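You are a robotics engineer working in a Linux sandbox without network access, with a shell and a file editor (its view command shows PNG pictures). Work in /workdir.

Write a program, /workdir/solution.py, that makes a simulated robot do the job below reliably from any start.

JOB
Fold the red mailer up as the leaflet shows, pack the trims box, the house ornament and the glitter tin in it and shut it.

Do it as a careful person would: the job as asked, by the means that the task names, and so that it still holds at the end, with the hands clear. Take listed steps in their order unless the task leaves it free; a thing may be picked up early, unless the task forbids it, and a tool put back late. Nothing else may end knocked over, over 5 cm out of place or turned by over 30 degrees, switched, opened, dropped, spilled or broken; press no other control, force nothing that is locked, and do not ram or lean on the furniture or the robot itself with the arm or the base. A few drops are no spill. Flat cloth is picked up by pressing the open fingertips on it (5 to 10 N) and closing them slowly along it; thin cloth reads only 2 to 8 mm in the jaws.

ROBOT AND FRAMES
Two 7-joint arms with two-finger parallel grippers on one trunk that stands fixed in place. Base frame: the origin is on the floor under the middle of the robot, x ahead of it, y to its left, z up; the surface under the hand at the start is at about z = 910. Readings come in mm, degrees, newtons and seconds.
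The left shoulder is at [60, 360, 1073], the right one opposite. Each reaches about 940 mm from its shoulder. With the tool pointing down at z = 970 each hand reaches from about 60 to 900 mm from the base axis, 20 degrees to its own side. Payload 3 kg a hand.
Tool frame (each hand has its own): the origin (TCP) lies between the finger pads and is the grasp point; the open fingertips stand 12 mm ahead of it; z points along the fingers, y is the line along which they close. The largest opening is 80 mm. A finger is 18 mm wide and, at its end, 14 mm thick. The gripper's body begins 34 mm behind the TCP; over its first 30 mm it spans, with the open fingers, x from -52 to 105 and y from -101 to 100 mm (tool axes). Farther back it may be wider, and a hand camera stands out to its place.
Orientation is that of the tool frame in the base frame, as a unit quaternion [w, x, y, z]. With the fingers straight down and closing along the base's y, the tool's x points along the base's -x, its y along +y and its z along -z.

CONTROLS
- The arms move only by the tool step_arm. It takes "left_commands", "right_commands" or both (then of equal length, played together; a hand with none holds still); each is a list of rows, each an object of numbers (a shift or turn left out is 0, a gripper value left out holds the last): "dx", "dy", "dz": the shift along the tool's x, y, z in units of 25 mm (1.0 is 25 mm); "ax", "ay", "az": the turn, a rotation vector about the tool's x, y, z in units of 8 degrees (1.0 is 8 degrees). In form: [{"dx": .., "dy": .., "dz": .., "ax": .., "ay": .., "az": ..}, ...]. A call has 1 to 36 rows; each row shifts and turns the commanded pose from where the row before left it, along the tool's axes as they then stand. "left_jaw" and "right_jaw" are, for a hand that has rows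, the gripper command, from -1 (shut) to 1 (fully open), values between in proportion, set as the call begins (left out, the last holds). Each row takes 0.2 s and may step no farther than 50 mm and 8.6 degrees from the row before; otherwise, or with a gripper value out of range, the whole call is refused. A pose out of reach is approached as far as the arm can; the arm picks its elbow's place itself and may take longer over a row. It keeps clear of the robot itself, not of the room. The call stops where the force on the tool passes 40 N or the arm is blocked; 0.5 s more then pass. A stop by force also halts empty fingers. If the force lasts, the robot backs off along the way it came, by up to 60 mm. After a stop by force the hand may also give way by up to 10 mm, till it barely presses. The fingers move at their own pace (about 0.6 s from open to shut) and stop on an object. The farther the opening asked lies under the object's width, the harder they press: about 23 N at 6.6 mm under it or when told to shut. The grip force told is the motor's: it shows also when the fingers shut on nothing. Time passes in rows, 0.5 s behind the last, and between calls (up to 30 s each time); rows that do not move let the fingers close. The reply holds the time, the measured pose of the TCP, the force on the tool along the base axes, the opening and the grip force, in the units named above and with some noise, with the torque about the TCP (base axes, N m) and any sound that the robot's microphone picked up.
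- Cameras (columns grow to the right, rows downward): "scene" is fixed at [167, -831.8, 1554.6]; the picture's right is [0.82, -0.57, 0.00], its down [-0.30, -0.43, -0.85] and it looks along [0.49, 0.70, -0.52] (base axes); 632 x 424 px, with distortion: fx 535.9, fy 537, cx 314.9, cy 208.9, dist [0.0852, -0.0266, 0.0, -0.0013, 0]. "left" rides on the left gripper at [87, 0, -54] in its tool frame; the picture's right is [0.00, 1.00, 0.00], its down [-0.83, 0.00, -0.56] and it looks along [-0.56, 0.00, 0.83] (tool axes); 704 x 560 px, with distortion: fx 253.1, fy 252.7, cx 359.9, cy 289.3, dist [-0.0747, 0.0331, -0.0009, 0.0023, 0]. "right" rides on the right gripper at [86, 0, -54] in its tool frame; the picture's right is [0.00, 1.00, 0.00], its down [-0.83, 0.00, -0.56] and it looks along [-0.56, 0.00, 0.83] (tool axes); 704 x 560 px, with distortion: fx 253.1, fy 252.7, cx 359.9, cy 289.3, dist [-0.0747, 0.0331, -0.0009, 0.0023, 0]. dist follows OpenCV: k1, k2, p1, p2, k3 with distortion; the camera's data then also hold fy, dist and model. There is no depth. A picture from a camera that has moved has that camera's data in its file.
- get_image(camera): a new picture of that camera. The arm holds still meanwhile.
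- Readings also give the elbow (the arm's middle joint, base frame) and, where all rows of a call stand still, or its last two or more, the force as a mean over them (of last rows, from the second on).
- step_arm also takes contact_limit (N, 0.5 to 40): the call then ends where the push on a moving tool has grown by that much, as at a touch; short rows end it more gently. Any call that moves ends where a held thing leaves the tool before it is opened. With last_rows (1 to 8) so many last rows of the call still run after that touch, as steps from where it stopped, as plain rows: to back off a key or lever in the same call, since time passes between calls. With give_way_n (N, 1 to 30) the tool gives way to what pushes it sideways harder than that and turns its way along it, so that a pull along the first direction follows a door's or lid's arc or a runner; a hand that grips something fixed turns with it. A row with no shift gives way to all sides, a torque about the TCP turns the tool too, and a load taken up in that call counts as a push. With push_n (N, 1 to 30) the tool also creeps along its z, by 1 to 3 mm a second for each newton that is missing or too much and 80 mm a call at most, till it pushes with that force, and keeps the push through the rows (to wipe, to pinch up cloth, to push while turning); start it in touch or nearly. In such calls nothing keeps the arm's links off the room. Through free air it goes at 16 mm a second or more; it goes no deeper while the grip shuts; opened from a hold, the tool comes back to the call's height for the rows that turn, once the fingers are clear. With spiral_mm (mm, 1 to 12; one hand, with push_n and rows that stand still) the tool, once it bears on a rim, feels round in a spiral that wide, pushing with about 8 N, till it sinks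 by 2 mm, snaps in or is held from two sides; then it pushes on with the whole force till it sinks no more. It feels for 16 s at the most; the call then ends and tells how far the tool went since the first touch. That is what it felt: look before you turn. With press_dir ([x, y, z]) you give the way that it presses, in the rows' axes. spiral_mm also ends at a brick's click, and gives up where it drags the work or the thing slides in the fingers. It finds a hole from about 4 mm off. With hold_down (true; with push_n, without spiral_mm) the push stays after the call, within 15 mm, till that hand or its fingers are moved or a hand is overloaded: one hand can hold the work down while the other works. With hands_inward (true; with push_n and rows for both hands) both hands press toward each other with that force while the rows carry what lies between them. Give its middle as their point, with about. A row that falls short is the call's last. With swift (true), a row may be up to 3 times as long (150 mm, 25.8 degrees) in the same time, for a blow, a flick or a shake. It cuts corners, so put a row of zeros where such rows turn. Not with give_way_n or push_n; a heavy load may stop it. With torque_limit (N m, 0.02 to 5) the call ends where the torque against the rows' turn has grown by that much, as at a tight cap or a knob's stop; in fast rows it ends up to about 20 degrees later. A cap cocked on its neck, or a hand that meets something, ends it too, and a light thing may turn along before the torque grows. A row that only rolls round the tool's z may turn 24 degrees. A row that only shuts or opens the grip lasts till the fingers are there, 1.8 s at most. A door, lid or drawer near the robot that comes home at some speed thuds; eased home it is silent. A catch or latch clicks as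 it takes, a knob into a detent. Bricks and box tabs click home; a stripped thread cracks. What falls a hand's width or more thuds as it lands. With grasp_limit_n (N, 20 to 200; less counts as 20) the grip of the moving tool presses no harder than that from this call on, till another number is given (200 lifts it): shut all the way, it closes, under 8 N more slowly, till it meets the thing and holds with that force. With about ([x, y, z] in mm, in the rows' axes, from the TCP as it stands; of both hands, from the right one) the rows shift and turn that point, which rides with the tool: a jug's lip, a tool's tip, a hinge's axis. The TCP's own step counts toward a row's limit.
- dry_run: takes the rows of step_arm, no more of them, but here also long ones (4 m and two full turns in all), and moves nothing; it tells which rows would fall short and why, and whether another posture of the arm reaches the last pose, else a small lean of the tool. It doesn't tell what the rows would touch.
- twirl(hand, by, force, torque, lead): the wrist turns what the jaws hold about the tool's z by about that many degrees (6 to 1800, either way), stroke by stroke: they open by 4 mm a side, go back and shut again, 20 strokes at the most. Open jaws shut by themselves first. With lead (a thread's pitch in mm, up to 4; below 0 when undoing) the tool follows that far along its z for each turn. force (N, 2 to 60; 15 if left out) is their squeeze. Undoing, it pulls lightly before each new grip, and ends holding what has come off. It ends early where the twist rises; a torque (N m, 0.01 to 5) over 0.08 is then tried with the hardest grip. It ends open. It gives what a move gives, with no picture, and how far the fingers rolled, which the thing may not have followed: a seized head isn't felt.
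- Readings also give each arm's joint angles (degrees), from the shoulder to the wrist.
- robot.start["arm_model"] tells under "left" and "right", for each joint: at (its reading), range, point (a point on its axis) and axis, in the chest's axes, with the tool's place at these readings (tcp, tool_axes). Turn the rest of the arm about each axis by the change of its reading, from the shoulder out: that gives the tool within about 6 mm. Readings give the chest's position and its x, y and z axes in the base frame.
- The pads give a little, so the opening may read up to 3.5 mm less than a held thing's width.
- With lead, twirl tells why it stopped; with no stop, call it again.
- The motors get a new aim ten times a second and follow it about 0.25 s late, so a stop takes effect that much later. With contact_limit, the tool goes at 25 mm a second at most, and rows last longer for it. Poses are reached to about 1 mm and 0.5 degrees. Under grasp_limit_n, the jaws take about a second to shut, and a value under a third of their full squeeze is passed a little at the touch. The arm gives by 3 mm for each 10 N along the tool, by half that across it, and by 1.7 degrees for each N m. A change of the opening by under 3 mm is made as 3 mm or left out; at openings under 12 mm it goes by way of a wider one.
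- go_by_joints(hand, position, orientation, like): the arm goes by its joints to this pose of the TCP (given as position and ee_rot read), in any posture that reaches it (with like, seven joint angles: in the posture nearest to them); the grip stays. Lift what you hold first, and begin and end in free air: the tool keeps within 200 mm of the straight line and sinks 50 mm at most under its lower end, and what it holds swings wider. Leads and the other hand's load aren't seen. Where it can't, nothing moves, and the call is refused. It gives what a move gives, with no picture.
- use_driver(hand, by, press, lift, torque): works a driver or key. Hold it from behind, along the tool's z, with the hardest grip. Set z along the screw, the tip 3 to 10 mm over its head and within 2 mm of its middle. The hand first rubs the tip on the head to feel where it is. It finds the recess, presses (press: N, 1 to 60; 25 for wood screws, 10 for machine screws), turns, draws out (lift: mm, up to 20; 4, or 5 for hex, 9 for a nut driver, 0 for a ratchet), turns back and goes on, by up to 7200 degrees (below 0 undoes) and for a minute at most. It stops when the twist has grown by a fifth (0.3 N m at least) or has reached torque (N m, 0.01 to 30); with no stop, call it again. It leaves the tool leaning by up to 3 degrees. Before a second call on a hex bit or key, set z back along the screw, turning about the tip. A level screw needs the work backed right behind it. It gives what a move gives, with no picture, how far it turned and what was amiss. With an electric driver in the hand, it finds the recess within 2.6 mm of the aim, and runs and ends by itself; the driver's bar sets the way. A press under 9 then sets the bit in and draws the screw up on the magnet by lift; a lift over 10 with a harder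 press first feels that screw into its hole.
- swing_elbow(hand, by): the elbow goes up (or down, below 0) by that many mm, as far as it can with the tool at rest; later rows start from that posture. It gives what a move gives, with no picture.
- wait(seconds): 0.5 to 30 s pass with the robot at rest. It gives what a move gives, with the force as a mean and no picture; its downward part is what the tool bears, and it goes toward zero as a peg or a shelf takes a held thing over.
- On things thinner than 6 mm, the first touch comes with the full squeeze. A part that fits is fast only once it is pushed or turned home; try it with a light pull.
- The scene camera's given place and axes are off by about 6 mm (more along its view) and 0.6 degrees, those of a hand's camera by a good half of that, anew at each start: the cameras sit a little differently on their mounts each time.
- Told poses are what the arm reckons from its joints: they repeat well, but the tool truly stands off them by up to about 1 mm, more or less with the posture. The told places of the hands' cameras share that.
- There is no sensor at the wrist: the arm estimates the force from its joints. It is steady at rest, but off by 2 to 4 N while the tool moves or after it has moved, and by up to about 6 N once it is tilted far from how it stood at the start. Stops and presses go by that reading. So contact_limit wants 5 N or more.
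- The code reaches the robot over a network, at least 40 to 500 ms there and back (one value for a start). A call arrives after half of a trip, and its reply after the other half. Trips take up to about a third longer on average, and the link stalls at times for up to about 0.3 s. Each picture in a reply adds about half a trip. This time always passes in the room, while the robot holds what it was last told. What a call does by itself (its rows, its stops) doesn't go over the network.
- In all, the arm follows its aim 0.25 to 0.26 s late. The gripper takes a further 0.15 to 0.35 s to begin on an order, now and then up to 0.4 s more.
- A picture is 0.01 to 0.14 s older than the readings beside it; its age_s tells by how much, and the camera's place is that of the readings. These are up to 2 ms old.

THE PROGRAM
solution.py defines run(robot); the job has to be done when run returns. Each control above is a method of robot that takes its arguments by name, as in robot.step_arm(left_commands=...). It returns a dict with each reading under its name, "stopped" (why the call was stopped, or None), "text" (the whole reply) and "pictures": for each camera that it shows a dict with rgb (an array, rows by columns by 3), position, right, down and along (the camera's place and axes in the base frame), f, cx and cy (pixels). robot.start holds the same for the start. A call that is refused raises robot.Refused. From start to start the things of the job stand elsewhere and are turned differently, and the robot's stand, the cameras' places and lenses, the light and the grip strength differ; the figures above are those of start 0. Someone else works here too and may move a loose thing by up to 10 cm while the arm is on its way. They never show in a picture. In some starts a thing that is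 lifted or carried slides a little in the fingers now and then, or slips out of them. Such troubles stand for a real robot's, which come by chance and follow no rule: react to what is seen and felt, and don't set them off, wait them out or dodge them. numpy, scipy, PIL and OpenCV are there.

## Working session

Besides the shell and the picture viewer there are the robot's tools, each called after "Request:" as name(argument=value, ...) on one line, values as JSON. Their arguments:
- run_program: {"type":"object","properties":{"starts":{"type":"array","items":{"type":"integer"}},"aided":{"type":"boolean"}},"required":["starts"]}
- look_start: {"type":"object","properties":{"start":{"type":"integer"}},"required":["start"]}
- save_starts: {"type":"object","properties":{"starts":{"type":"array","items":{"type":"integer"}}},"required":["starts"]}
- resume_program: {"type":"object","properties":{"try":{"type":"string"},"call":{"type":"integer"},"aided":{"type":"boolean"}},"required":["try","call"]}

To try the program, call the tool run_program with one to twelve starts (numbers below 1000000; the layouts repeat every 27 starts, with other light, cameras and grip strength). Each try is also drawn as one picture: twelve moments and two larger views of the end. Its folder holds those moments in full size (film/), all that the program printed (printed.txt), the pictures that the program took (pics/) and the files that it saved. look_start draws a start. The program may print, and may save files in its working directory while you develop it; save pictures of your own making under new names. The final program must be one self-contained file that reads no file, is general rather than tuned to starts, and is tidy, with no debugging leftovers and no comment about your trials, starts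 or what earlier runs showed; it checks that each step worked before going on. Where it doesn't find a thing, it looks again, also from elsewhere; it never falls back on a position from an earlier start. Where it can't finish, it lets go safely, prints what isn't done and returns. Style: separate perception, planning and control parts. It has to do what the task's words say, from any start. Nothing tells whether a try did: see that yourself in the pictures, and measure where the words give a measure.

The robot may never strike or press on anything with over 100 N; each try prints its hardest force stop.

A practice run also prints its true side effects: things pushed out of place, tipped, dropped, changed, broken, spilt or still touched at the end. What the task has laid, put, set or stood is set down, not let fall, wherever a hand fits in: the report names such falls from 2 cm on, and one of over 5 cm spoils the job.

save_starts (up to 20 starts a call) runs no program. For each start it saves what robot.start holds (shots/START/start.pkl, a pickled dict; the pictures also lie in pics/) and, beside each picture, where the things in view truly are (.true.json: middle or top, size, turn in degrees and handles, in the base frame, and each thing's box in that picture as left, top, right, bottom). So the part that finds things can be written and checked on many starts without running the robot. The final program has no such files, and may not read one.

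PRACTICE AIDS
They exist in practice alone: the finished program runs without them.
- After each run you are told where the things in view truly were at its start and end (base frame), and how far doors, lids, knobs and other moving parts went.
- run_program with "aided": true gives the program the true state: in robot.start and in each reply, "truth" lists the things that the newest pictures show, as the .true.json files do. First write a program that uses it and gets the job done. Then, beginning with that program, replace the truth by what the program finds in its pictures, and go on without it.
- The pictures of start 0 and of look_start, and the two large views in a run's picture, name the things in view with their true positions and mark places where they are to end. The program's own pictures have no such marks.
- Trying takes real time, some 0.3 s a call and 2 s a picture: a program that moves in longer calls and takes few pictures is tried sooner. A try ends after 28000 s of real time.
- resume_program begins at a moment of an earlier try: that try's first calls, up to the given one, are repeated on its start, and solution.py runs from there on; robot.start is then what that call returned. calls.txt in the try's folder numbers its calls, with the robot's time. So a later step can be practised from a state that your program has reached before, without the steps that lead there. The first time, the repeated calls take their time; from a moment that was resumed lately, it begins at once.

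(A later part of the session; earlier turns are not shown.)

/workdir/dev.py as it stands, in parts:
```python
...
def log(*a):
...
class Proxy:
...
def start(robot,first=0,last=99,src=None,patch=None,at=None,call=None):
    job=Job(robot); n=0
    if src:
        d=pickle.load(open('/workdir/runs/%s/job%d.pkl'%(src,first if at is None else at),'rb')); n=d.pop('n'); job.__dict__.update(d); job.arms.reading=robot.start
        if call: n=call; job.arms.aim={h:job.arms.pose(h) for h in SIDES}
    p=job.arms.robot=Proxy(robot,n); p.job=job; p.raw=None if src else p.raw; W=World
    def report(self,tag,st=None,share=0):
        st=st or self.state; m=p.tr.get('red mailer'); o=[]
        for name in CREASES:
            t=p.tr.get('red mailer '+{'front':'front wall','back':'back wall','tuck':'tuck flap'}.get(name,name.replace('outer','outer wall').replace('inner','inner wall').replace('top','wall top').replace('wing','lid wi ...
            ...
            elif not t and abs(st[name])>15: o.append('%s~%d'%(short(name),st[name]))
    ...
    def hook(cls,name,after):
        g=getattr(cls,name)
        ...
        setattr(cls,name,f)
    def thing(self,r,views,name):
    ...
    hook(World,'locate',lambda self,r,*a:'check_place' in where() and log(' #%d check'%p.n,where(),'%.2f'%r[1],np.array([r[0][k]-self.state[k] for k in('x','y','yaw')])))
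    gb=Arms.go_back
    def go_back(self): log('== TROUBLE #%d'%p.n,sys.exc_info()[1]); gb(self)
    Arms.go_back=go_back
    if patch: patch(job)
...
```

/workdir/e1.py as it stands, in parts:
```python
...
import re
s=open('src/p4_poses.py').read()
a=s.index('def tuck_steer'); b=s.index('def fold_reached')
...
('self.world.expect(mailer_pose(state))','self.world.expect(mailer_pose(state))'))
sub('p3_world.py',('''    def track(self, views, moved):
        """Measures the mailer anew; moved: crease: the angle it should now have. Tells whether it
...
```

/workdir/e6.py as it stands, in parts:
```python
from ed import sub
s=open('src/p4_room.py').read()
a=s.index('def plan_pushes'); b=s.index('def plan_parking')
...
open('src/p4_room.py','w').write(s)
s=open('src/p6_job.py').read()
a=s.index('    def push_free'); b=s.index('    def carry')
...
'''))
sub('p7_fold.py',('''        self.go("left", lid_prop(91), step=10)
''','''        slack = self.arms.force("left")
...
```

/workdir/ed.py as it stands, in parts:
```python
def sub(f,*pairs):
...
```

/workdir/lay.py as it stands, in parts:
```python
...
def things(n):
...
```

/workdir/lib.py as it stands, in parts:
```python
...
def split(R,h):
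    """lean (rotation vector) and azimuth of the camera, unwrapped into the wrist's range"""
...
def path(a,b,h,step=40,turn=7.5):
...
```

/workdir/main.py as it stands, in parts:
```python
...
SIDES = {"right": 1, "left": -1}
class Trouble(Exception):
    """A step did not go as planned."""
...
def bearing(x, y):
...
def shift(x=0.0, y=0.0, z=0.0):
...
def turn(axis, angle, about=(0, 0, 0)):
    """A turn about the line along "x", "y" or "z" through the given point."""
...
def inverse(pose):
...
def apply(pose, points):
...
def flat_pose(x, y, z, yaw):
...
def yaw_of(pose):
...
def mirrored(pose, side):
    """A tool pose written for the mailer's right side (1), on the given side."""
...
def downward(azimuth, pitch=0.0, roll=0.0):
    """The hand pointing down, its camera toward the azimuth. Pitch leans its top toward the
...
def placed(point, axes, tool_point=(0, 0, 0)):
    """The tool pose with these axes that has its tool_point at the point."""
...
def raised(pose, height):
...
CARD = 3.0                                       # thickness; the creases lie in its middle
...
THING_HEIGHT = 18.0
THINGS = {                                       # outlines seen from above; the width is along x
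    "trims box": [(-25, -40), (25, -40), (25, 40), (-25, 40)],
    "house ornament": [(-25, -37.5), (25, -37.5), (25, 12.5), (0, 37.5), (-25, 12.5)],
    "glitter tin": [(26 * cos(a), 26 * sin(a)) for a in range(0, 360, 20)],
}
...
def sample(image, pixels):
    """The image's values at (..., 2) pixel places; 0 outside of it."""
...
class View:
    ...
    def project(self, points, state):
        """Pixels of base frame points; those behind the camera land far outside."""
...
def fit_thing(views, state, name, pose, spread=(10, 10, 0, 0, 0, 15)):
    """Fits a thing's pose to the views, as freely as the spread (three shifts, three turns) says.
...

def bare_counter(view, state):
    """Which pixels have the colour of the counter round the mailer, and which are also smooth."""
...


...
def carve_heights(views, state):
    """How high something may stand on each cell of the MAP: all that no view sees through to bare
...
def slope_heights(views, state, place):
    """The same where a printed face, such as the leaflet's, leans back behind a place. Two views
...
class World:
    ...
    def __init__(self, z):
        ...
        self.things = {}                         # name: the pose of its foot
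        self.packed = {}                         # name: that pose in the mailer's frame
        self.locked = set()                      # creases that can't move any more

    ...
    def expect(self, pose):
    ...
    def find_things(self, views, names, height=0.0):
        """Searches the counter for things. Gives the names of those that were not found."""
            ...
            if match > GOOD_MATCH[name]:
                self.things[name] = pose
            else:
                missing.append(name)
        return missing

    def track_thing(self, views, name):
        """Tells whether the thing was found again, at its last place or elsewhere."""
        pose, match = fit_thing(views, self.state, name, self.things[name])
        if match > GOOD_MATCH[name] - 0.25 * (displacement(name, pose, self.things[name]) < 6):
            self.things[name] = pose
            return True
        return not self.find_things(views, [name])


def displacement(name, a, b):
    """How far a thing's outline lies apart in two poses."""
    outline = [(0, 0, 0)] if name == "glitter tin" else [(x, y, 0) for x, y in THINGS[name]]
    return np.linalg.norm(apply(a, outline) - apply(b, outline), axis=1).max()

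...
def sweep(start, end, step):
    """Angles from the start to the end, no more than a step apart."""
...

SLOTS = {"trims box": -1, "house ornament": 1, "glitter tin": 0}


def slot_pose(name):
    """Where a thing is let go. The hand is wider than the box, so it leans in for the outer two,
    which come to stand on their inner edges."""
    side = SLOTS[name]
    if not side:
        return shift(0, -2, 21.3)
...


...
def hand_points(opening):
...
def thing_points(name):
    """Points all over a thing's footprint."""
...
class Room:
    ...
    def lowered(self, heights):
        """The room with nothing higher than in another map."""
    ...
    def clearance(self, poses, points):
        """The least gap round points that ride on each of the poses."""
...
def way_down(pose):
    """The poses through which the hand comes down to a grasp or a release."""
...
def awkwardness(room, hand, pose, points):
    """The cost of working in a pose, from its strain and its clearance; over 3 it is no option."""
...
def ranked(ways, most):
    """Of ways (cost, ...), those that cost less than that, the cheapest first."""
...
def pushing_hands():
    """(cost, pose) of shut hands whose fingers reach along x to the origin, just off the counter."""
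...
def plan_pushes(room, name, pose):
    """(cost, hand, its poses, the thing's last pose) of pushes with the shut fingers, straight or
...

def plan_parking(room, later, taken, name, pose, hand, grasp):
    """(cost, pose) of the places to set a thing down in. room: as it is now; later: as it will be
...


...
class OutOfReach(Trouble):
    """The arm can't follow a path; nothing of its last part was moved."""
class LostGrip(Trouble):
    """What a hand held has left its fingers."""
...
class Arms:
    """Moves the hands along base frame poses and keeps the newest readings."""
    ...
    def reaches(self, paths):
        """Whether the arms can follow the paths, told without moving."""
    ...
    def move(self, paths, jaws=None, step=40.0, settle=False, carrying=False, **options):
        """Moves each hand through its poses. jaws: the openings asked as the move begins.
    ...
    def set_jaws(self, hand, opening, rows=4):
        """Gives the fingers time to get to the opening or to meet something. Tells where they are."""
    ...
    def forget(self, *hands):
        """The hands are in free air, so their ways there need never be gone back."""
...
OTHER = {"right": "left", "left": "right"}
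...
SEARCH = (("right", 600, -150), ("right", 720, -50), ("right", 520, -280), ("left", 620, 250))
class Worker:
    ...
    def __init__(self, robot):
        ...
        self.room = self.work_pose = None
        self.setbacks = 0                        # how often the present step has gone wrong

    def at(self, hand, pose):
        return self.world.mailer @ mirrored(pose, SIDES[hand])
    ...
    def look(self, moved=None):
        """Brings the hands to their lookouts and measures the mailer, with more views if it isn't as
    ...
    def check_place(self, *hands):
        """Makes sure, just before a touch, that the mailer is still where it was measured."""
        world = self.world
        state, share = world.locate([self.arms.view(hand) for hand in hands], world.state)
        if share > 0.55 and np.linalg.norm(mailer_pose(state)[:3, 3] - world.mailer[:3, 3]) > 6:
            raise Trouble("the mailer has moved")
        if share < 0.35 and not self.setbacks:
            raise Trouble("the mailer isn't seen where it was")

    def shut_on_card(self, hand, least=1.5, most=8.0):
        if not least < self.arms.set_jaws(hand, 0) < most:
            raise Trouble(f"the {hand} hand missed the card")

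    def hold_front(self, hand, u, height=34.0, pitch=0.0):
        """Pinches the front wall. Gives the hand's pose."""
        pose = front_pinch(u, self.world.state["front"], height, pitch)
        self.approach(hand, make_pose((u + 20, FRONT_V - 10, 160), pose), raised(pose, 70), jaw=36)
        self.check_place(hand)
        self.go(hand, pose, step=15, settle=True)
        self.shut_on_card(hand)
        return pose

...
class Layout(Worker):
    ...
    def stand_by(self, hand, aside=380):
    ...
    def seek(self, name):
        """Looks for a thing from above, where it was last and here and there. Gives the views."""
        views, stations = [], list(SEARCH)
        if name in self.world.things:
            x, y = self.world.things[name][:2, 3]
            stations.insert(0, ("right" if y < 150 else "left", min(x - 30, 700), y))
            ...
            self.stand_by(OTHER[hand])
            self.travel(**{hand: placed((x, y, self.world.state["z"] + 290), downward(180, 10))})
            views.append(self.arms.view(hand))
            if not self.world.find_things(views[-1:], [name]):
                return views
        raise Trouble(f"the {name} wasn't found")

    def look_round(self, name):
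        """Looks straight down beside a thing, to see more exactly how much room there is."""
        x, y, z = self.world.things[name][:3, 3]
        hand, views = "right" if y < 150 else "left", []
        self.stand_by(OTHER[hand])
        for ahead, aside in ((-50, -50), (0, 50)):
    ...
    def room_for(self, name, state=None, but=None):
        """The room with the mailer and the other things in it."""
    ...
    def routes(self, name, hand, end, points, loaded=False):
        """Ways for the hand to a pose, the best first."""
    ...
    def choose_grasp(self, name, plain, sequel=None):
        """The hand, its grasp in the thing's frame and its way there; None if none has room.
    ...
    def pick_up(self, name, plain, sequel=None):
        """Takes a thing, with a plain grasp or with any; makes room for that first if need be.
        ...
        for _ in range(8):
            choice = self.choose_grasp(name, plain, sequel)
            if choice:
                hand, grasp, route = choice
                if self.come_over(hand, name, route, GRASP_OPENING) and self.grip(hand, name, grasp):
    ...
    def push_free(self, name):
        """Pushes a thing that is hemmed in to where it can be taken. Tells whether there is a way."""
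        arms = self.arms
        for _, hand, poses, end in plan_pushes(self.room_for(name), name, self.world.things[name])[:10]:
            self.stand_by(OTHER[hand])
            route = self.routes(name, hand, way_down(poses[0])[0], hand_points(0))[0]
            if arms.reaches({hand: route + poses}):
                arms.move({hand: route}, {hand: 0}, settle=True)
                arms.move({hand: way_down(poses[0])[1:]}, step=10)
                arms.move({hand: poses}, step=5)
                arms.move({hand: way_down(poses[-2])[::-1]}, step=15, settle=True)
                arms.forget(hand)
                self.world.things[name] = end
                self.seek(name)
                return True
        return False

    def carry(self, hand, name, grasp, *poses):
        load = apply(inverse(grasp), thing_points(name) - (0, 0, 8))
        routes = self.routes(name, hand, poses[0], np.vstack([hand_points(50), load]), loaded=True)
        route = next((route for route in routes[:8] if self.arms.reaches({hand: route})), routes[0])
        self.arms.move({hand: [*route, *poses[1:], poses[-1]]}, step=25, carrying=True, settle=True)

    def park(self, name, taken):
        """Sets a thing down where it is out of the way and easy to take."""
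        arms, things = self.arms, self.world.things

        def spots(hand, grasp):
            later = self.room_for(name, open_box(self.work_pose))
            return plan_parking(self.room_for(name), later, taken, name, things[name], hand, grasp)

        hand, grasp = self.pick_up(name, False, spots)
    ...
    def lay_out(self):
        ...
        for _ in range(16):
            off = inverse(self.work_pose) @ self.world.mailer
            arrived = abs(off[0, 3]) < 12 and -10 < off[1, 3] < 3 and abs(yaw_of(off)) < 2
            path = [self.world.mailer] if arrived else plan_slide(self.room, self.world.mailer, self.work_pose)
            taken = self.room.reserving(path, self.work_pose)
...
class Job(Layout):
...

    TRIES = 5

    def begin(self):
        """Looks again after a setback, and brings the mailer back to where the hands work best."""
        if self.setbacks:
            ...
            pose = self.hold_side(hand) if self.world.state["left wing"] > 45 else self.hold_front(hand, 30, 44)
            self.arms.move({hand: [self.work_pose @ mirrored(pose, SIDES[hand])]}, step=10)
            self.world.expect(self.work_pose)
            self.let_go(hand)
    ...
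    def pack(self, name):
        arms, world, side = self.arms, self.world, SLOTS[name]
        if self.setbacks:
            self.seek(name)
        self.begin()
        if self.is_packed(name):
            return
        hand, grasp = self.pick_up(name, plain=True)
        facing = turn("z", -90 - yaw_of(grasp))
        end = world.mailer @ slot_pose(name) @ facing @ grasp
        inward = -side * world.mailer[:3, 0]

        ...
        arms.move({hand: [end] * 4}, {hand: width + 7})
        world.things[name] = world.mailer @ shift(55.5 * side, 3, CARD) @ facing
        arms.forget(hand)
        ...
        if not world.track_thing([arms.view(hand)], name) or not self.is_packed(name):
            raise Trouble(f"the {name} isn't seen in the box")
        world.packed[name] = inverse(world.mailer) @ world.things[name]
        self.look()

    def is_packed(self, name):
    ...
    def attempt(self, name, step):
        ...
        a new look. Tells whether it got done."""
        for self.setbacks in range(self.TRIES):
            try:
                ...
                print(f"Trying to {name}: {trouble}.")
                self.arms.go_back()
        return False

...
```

```bash
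cd /workdir && cat > e7.py <<'E'
import ed
ed.sub('p3_things.py',('''def bare_counter(''','''def body_points(name):
    return np.array([(x, y, z) for x, y in THINGS[name] for z in (0, THING_HEIGHT)], float)


def rests(name):
    """The poses in which a fallen thing can lie over the origin: face down, or on an edge along x."""
    outline = np.array(THINGS[name], float)
    yield turn("y", 180, (0, 0, THING_HEIGHT / 2))
    for a, b in list(zip(outline, np.roll(outline, -1, 0)))[:1 if name == "glitter tin" else 3]:
        pose = turn("x", 90) @ turn("z", -bearing(*(b - a)))
        points = apply(pose, body_points(name))
        yield shift(*-(points.min(0) + points.max(0) * (1, 1, 0)) / (2, 2, 1)) @ pose


def colour_mask(view, name):
    """The pixels that may show a thing from any side: those of its own colour, and white ones."""
    r, g, b = cv2.split(view.rgb)
    white = (view.rgb.min(-1) > 1.7 * np.median(view.rgb.min(-1)[view.red < 0.5])) & (view.red < 0.5)
    tint = {"trims box": (g - np.maximum(r, b)) / (g + 12), "glitter tin": (b - np.maximum(r, g)) / (b + 12)}
    own = tint[name] > 0.16 if name in tint else white
    return [cv2.morphologyEx(np.uint8(mask * view.shown), cv2.MORPH_CLOSE, np.ones((5, 5)))
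            for mask in (own, own | white)]


def search_fallen(views, state, name, z):
    """Looks for a thing by its colour and its silhouettes alone, as it may lie any way up. Gives how well
    they match, from 0 to 1, the level pose under it and how it rests on that."""
    masks, body = [colour_mask(view, name) for view in views], body_points(name)

    def match(place, rest):
        scores = []
        for view, (own, mask) in zip(views, masks):
            pixels = view.project(apply(flat_pose(*place[:2], z, place[2]) @ rest, body), state)
            if sample(view.shown, pixels).mean() > 0.8:
                corner = np.maximum(pixels.min(0).astype(int) - 8, 0)
                window = tuple(map(slice, corner[::-1], pixels.max(0).astype(int)[::-1] + 9))
                inside = cv2.fillConvexPoly(np.zeros_like(mask[window]),
                                            cv2.convexHull(np.int32((pixels - corner) * 8)), 1, shift=3)
                near = cv2.dilate(inside, np.ones((11, 11)))
                share = (inside & mask[window]).sum() / (inside * view.shown[window] + (near - inside) * mask[window]).sum()
                scores.append(share * min(3 * own[window][inside > 0].mean(), 1))
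        return sum(scores) / (len(scores) + 0.1)

    guesses = []
    for view, (own, _) in zip(views, masks):
        _, _, blobs, middles = cv2.connectedComponentsWithStats(own)
        eye, rays = view.pose(state)[:3, 3], view.rays(middles[1:], state)
        for area, ray in zip(blobs[1:, cv2.CC_STAT_AREA], rays):
            distance = (z + 20 - eye[2]) / min(ray[2], -0.01)
            if distance < 700 and 500 < area * distance ** 2 / view.focal.prod() < 9000:
                guesses += [((*(eye + ray * distance)[:2], yaw), rest) for yaw in range(0, 360, 30) for rest in rests(name)]
    best = (0.0, None, None)
    for place, rest in sorted(guesses, key=lambda guess: -match(*guess))[:12]:
        for step in (12, 8, 6, 4, 3, 2, 1.5, 1):
            place = max((place + step * np.array(way) for way in itertools.product((0, -1, 1), repeat=3)),
                        key=lambda option: match(option, rest))
        best = max(best, (match(place, rest), flat_pose(*place[:2], z, place[2]), rest), key=lambda fit: fit[0])
    return best


def bare_counter('''))
ed.sub('p3_world.py',('''        self.packed = {} ''','''        self.rests = {}                          # name: how it rests on that, if it isn't face up
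        self.packed = {} '''),('''                self.things[name] = pose
            else:
                missing.append(name)
        return missing
''','''                self.things[name] = pose
                self.rests.pop(name, None)
            else:
                missing.append(name)
        return missing

    def find_fallen(self, views, name):
        """Tells whether a thing that doesn't show its top was found."""
        match, pose, rest = search_fallen(views, self.state, name, self.state["z"])
        if match > 0.62:
            self.things[name], self.rests[name] = pose, rest
        return match > 0.62

    def standing_height(self, name):
        """How high a thing is that has come to stand on an edge; 0 if it lies flat."""
        height = apply(self.rests.get(name, np.eye(4)), body_points(name))[:, 2].max()
        return height * (height > 2 * THING_HEIGHT)
'''),('''        pose, match = fit_thing(views, self.state, name, self.things[name])
''','''        if name in self.rests:
            return self.find_fallen(views, name)
        pose, match = fit_thing(views, self.state, name, self.things[name])
'''))
ed.sub('p4_room.py',('''def plan_parking(''','''def plan_topples(room, name, pose, height):
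    """(cost, hand, its poses) of pushes that tip over a thing that stands on an edge, along the pose's x."""
    hand, points = "right" if pose[1, 3] < 150 else "left", hand_points(0)
    ways = []
    for face, (cost, touch) in itertools.product((90, -90), pushing_hands()):
        poses = [pose @ turn("z", face) @ shift(x, 0, 0.7 * height) @ touch for x in sweep(-17, 0.3 * height, 8)]
        bed = room.clearance([pose @ turn("z", face) @ shift(x=height / 2 + 9) @ turn("z", 90)], thing_points(name))[0]
        cost += sum(awkwardness(room, hand, each, points) for each in (poses[0], poses[-1])) + max(25 - bed, 0) / 10
        ways += [(cost, hand, poses)] * int(bed > 0)
    return ranked(ways, 7)


def plan_parking('''))
ed.sub('p6_job.py',('''                return views
        raise Trouble(f"the {name} wasn't found")

    def look_round(self, name):
        """Looks straight down beside a thing, to see more exactly how much room there is."""
''','''                return views
        if name in world.things and world.find_fallen(views, name) and world.find_fallen(self.look_down(name), name):
            return views
        raise Trouble(f"the {name} wasn't found")

    def look_down(self, name):
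        """Two views straight down, beside a thing."""
'''),('''        views, stations = [], list(SEARCH)
        if name in self.world.things:
            x, y = self.world.things[name][:2, 3]''','''        world, views, stations = self.world, [], list(SEARCH)
        if name in world.things:
            x, y = world.things[name][:2, 3]'''),
('placed((x, y, self.world.state["z"] + 290), downward(180, 10))','placed((x, y, world.state["z"] + 290), downward(180, 10))'),
('if not self.world.find_things(views[-1:], [name]):','if not world.find_things(views[-1:], [name]):'),
('''            views.append(self.arms.view(hand))
        self.room = self.room.lowered(np.minimum(carve_heights(views, self.world.state),
                                                 slope_heights(views, self.world.state, (x, y))))
''','''            views.append(self.arms.view(hand))
        return views

    def look_round(self, name):
        """Sees more exactly how much room there is round a thing."""
        views, state = self.look_down(name), self.world.state
        self.room = self.room.lowered(np.minimum(carve_heights(views, state),
                                                 slope_heights(views, state, self.world.things[name][:2, 3])))
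'''),('''            choice = self.choose_grasp(name, plain, sequel)
            if choice:
''','''            if self.world.standing_height(name):
                self.topple(name)
            elif choice := self.choose_grasp(name, plain, sequel):
'''),('''        arms = self.arms
        for _, hand, poses, end in plan_pushes(self.room_for(name), name, self.world.things[name])[:10]:
            self.stand_by(OTHER[hand])
            route = self.routes(name, hand, way_down(poses[0])[0], hand_points(0))[0]
            if arms.reaches({hand: route + poses}):
                arms.move({hand: route}, {hand: 0}, settle=True)
                arms.move({hand: way_down(poses[0])[1:]}, step=10)
                arms.move({hand: poses}, step=5)
                arms.move({hand: way_down(poses[-2])[::-1]}, step=15, settle=True)
                arms.forget(hand)
                self.world.things[name] = end
                self.seek(name)
                return True
        return False
''','''        for _, hand, poses, end in plan_pushes(self.room_for(name), name, self.world.things[name])[:10]:
            if self.push(name, hand, poses):
                self.world.things[name] = end
                self.seek(name)
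                return True
        return False

    def topple(self, name):
        """Lays a thing flat that has come to stand on an edge."""
        ways = plan_topples(self.room_for(name), name, self.world.things[name], self.world.standing_height(name))
        if not any(self.push(name, hand, poses) for _, hand, poses in ways[:10]):
            raise OutOfReach(f"there is no room to lay the {name} flat")
        self.seek(name)

    def push(self, name, hand, poses):
        """Takes the shut fingers down to the first pose, through the others and up, if the arm can."""
        arms = self.arms
        self.stand_by(OTHER[hand])
        route = self.routes(name, hand, raised(way_down(poses[0])[0], 30), hand_points(0))[0]
        if not arms.reaches({hand: route + poses}):
            return False
        arms.move({hand: route}, {hand: 0}, settle=True)
        arms.move({hand: way_down(poses[0])}, step=10)
        arms.move({hand: poses}, step=5)
        arms.move({hand: way_down(poses[-2])[::-1]}, step=15, settle=True)
        arms.forget(hand)
        return True
'''))
ed.sub('p7_fold.py',('''    TRIES = 5
''','''    TRIES = 7
    ELSEWHERE = ((0, 0), (0, 0), (20, 20), (-15, -20), (25, -10), (-15, 25), (0, 0))
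'''),('''and brings the mailer back to where the hands work best."""''','''and brings the mailer back to where the hands work best; or
        a little elsewhere, if they have lacked room or reach there."""'''),
('''        off = inverse(self.work_pose) @ self.world.mailer
        if np.linalg.norm(off[:2, 3]) > 15 or abs(yaw_of(off)) > 9:
            hand''','''        ahead, aside = self.ELSEWHERE[self.cramps]
        goal = shift(ahead, aside * (4 if "left inner" in self.world.locked else 1)) @ self.work_pose
        off = inverse(goal) @ self.world.mailer
        if np.linalg.norm(off[:2, 3]) > 15 or abs(yaw_of(off)) > 9:
            hand'''),('''[self.work_pose @ mirrored(pose, SIDES[hand])]}, step=10)
            self.world.expect(self.work_pose)''','''[goal @ mirrored(pose, SIDES[hand])]}, step=10)
            self.world.expect(goal)'''),
('''        for self.setbacks in range(self.TRIES):''','''        self.cramps = 0
        for self.setbacks in range(self.TRIES):'''),('''                self.arms.go_back()
''','''                self.cramps += isinstance(trouble, OutOfReach)
                self.arms.go_back()
'''),
('''        arms, world, side = self.arms, self.world, SLOTS[name]
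        if self.setbacks:
            self.seek(name)
        self.begin()
        if self.is_packed(name):
            return
        hand, grasp = self.pick_up(name, plain=True)
        facing = turn("z", -90 - yaw_of(grasp))
        end = world.mailer @ slot_pose(name) @ facing @ grasp
''','''        world = self.world
        if self.setbacks:
            self.look()
            self.seek(name)
        if not self.is_packed(name):
            self.begin()
            self.put_in(name)
        world.packed[name] = inverse(world.mailer) @ world.things[name]
        self.look()

    def put_in(self, name):
        """Lays a thing in its slot; or in the middle, on top, if another has slipped out of its own."""
        arms, world = self.arms, self.world
        strays = sum(abs(pose[0, 3] - SLOT_U * SLOTS[other]) > 9 for other, pose in world.packed.items())
        side = 0 if strays else SLOTS[name]
        hand, grasp = self.pick_up(name, plain=True)
        facing = turn("z", -90 - yaw_of(grasp))
        end = world.mailer @ raised(slot_pose(side), (0, 3, 20)[strays]) @ facing @ grasp
'''),('shift(55.5 * side, 3, CARD)','shift(SLOT_U * side, 3, CARD)'),
('''            raise Trouble(f"the {name} isn't seen in the box")
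        world.packed[name] = inverse(world.mailer) @ world.things[name]
        self.look()
''','''            raise Trouble(f"the {name} isn't seen in the box")
'''))
ed.sub('p6_job.py',('''        self.setbacks = 0                        # how often the present step has gone wrong
''','''        self.setbacks = 0                        # how often the present step has gone wrong
        self.cramps = 0                          # and how often that was for lack of room or reach
'''))
ed.sub('p4_poses.py',('''"glitter tin": 0}
''','''"glitter tin": 0}
SLOT_U = 55.5
'''),('def slot_pose(name):','def slot_pose(side):'),('''    side = SLOTS[name]
    if not side''','''    if not side'''))
ed.sub('../dev.py',("job.arms.reading=robot.start\n","job.arms.reading=robot.start; job.world.__dict__.setdefault('rests',{})\n"),
("    gb=Arms.go_back\n","""    def fallen(self,r,views,name):
        t=p.tr.get(name); P=self.things[name]; log(' #%d fallen'%p.n,name,r,'%.2f'%SF[0],'h%d'%self.standing_height(name),np.round([*P[:2,3],yaw_of(P)]).astype(int),'true',np.round([*t['centre'],t['yaw'],t['tilt']]).astype(int))
    SF=[0]; sf=main.search_fallen
    def sf2(*a): r=sf(*a); SF[0]=r[0]; return r
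    main.search_fallen=sf2; hook(W,'find_fallen',fallen)
    gb=Arms.go_back
"""))
E
python e7.py && bash build.sh && python -c "import main" && cat > drop.py <<'E'
"""test patch: each thing is dropped once, turned"""
from main import *
def patch(modes):
    def p(job):
        carry=job.carry; left=dict(modes)
        def f(hand,name,grasp,*poses):
            if name not in left or len(poses)<2: return carry(hand,name,grasp,*poses)
            x,y,z,az,pitch,roll=left.pop(name); a=job.arms
            a.move({hand:[raised(a.aim[hand],110),placed((x,y,1090),downward(az))]},step=25,carrying=True)
            a.move({hand:[placed((x,y,1090),downward(az,pitch*k,roll*k)) for k in (.25,.5,.75,1)]+[placed((x,y,910+z),downward(az,pitch,roll))]*2},step=15,carrying=True)
            a.set_jaws(hand,80); a.move({hand:[raised(a.aim[hand],110)]+[placed((x,y,1150),downward(az,pitch*k,roll*k)) for k in (.6,.3,0)]}); a.forget(hand)
            raise LostGrip('test drop')
        job.carry=f
    return p
E
cat > solution.py <<'E'
import sys; sys.path.insert(0,'/workdir')
import dev,drop
M={'trims box':(720,-130,100,180,115,0),'house ornament':(720,-130,80,180,94,0),'glitter tin':(720,-130,90,180,115,0)}
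def run(robot): dev.start(robot,first=8,last=11,src='109_start41',patch=drop.patch(M))
E
grep -a "^== 8" runs/109_start41/log.txt
```

```text
== 8 pack the trims box call 432 t=718
```

```bash
cd /workdir; ls; cat solution.py; cat drop.py; wc -l src/*.py main.py
```

```text
__pycache__
build.sh
dev.py
drop.py
dv.py
e1.py
e2.py
e3.py
e4.py
e5.py
e6.py
e7.py
ed.py
geo.py
kin.py
kin2.py
last.sh
lay.py
lib.py
main.py
main_v108.py
mock.py
mock2.py
mont.py
o1.txt
o2.txt
pics
rm.py
runs
s2.pkl
seq.py
shots
solution.py
src
src_bak1
src_bak2
src_bak3
src_bak4
src_bak5
start0
t1.py
t10.py
t11.py
t12.py
t13.py
t14.py
t15.py
t16.py
t17.py
t18.py
t19.py
t2.py
t20.py
t21.py
t22.py
t23.py
t24.py
t25.py
t3.py
t4.py
t5.py
t6.py
t7.py
t8.py
t9.py
tr.sh
tr1.sh
view
vw.py
wrapper_solution.py
import sys; sys.path.insert(0,'/workdir')
import dev,drop
M={'trims box':(720,-130,100,180,115,0),'house ornament':(720,-130,80,180,94,0),'glitter tin':(720,-130,90,180,115,0)}
def run(robot): dev.start(robot,first=8,last=11,src='109_start41',patch=drop.patch(M))
"""test patch: each thing is dropped once, turned"""
from main import *
def patch(modes):
    def p(job):
        carry=job.carry; left=dict(modes)
        def f(hand,name,grasp,*poses):
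            if name not in left or len(poses)<2: return carry(hand,name,grasp,*poses)
            x,y,z,az,pitch,roll=left.pop(name); a=job.arms
            a.move({hand:[raised(a.aim[hand],110),placed((x,y,1090),downward(az))]},step=25,carrying=True)
            a.move({hand:[placed((x,y,1090),downward(az,pitch*k,roll*k)) for k in (.25,.5,.75,1)]+[placed((x,y,910+z),downward(az,pitch,roll))]*2},step=15,carrying=True)
            a.set_jaws(hand,80); a.move({hand:[raised(a.aim[hand],110)]+[placed((x,y,1150),downward(az,pitch*k,roll*k)) for k in (.6,.3,0)]}); a.forget(hand)
            raise LostGrip('test drop')
        job.carry=f
    return p
   223 src/p1_model.py
   283 src/p2_see.py
   257 src/p3_things.py
   120 src/p3_world.py
   185 src/p4_poses.py
   340 src/p4_room.py
   212 src/p5_control.py
   404 src/p6_job.py
   393 src/p7_fold.py
    11 src/p8_run.py
  2428 main.py
  4856 total
```

Request:
resume_program(try="109_start41", call=432, aided=true)

```text
start 41: the program ran to its end; ended at 1140 s after 266 calls; force stops 0; side effects: none; picture: runs/112_start41/film.png
truly, at the start (base frame, mm): red mailer middle [617.0, 52.0, 911.0], turned -106.0 degrees; trims box middle [737.0, -217.0, 919.0], turned -51.0 degrees; red mailer inside top [621.0, 51.0, 913.0], turned -106.0 degrees; house ornament middle [526.0, -265.0, 919.0], turned 9.0 degrees; glitter tin middle [631.0, -259.0, 919.0], turned 67.0 degrees; red mailer left front ear middle [567.0, 191.0, 911.0], turned to -0.0 degrees (shut 90.0, open 0.0); window wall middle [442.0, -390.0, 949.0], turned -135.0 degrees; red mailer left outer wall middle [654.0, 180.0, 911.0], turned to -0.0 degrees (shut 90.0, open 0.0); red mailer front wall middle [533.0, 77.0,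 911.0], turned to 0.0 degrees (shut 90.0, open 0.0); red door gable middle [502.0, -450.0, 975.0], turned -135.0 degrees; window wall middle [472.0, -420.0, 949.0], turned -135.0 degrees; red mailer left wall top middle [664.0, 216.0, 911.0], turned to 0.0 degrees (shut 90.0, open 0.0); red mailer left inner wall middle [674.0, 251.0, 911.0], turned to 0.0 degrees (shut 90.0, open 0.0); snowy tree middle [565.0, -357.0, 957.0], turned -90.0 degrees; blue window gable middle [531.0, -479.0, 975.0], turned -135.0 degrees; red mailer left back ear middle [733.0, 143.0, 911.0], turned to 0.0 degrees (shut 90.0, open 0.0)
truly, at the end (base frame, mm): red mailer middle [568.0, 81.0, 911.0], turned -90.0 degrees; trims box middle [572.0, 135.0, 922.0], turned -92.0 degrees; red mailer inside top [572.0, 81.0, 913.0], turned -90.0 degrees; house ornament middle [575.0, 27.0, 922.0], turned 91.0 degrees; glitter tin middle [567.0, 81.0, 922.0], turned 62.0 degrees; red mailer left lid wing middle [623.0, 193.0, 1032.0], turned to -0.6 degrees (shut 90.0, open 0.0); red mailer right lid wing middle [624.0, -31.0, 1032.0], turned to -0.8 degrees (shut 90.0, open 0.0); red mailer left wall top middle [568.0, 176.0, 980.0], turned to 89.4 degrees (shut 90.0, open 0.0); red mailer right wall top middle [568.0, -14.0, 980.0], turned to 89.0 degrees (shut 90.0, open 0.0); red mailer left front ear middle [537.0, 176.0, 944.0], turned to 89.5 degrees (shut 90.0, open 0.0); red mailer tuck flap middle [624.0, 81.0, 1115.0], turned to 0.8 degrees (shut 90.0, open 0.0); red mailer left outer wall middle [568.0, 179.0, 946.0], turned to 89.6 degrees (shut 90.0, open 0.0); red mailer right outer wall middle [568.0, -18.0, 946.0], turned to 89.6 degrees (shut 90.0, open 0.0); red mailer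 left inner wall middle [568.0, 172.0, 946.0], turned to 90.0 degrees (shut 90.0, open 0.0); red mailer right inner wall middle [568.0, -11.0, 946.0], turned to 90.3 degrees (shut 90.0, open 0.0); red mailer lid middle [623.0, 81.0, 1032.0], turned to 0.3 degrees (shut 90.0, open 0.0)
truly, parts that move: red mailer left front ear turns from 90 (shut) to 0 (open) degrees: -0 at the start, -27.9 to 125.7 on the way, 89.5 at the end; red mailer left outer wall turns from 90 (shut) to 0 (open) degrees: -0 at the start, -0 to 90.4 on the way, 89.6 at the end; red mailer front wall turns from 90 (shut) to 0 (open) degrees: 0 at the start, 0 to 147.4 on the way, 89.3 at the end; red mailer left wall top turns from 90 (shut) to 0 (open) degrees: 0 at the start, 0 to 99.2 on the way, 89.4 at the end; red mailer left inner wall turns from 90 (shut) to 0 (open) degrees: 0 at the start, 0 to 112.1 on the way, 90 at the end; red mailer left back ear turns from 90 (shut) to 0 (open) degrees: 0 at the start, -27 to 136.1 on the way, 89.5 at the end; red mailer right back ear turns from 90 (shut) to 0 (open) degrees: 0 at the start, -27 to 135 on the way, 89.5 at the end; red mailer right wall top turns from 90 (shut) to 0 (open) degrees: 0 at the start, -0.5 to 99 on the way, 89 at the end
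Trying to pack the trims box: a move of the right hand is out of reach.
Trying to pack the house ornament: the thing left the fingers.
Trying to pack the house ornament: a move of the right hand is out of reach.
Trying to pack the glitter tin: a move of the right hand is out of reach.
```

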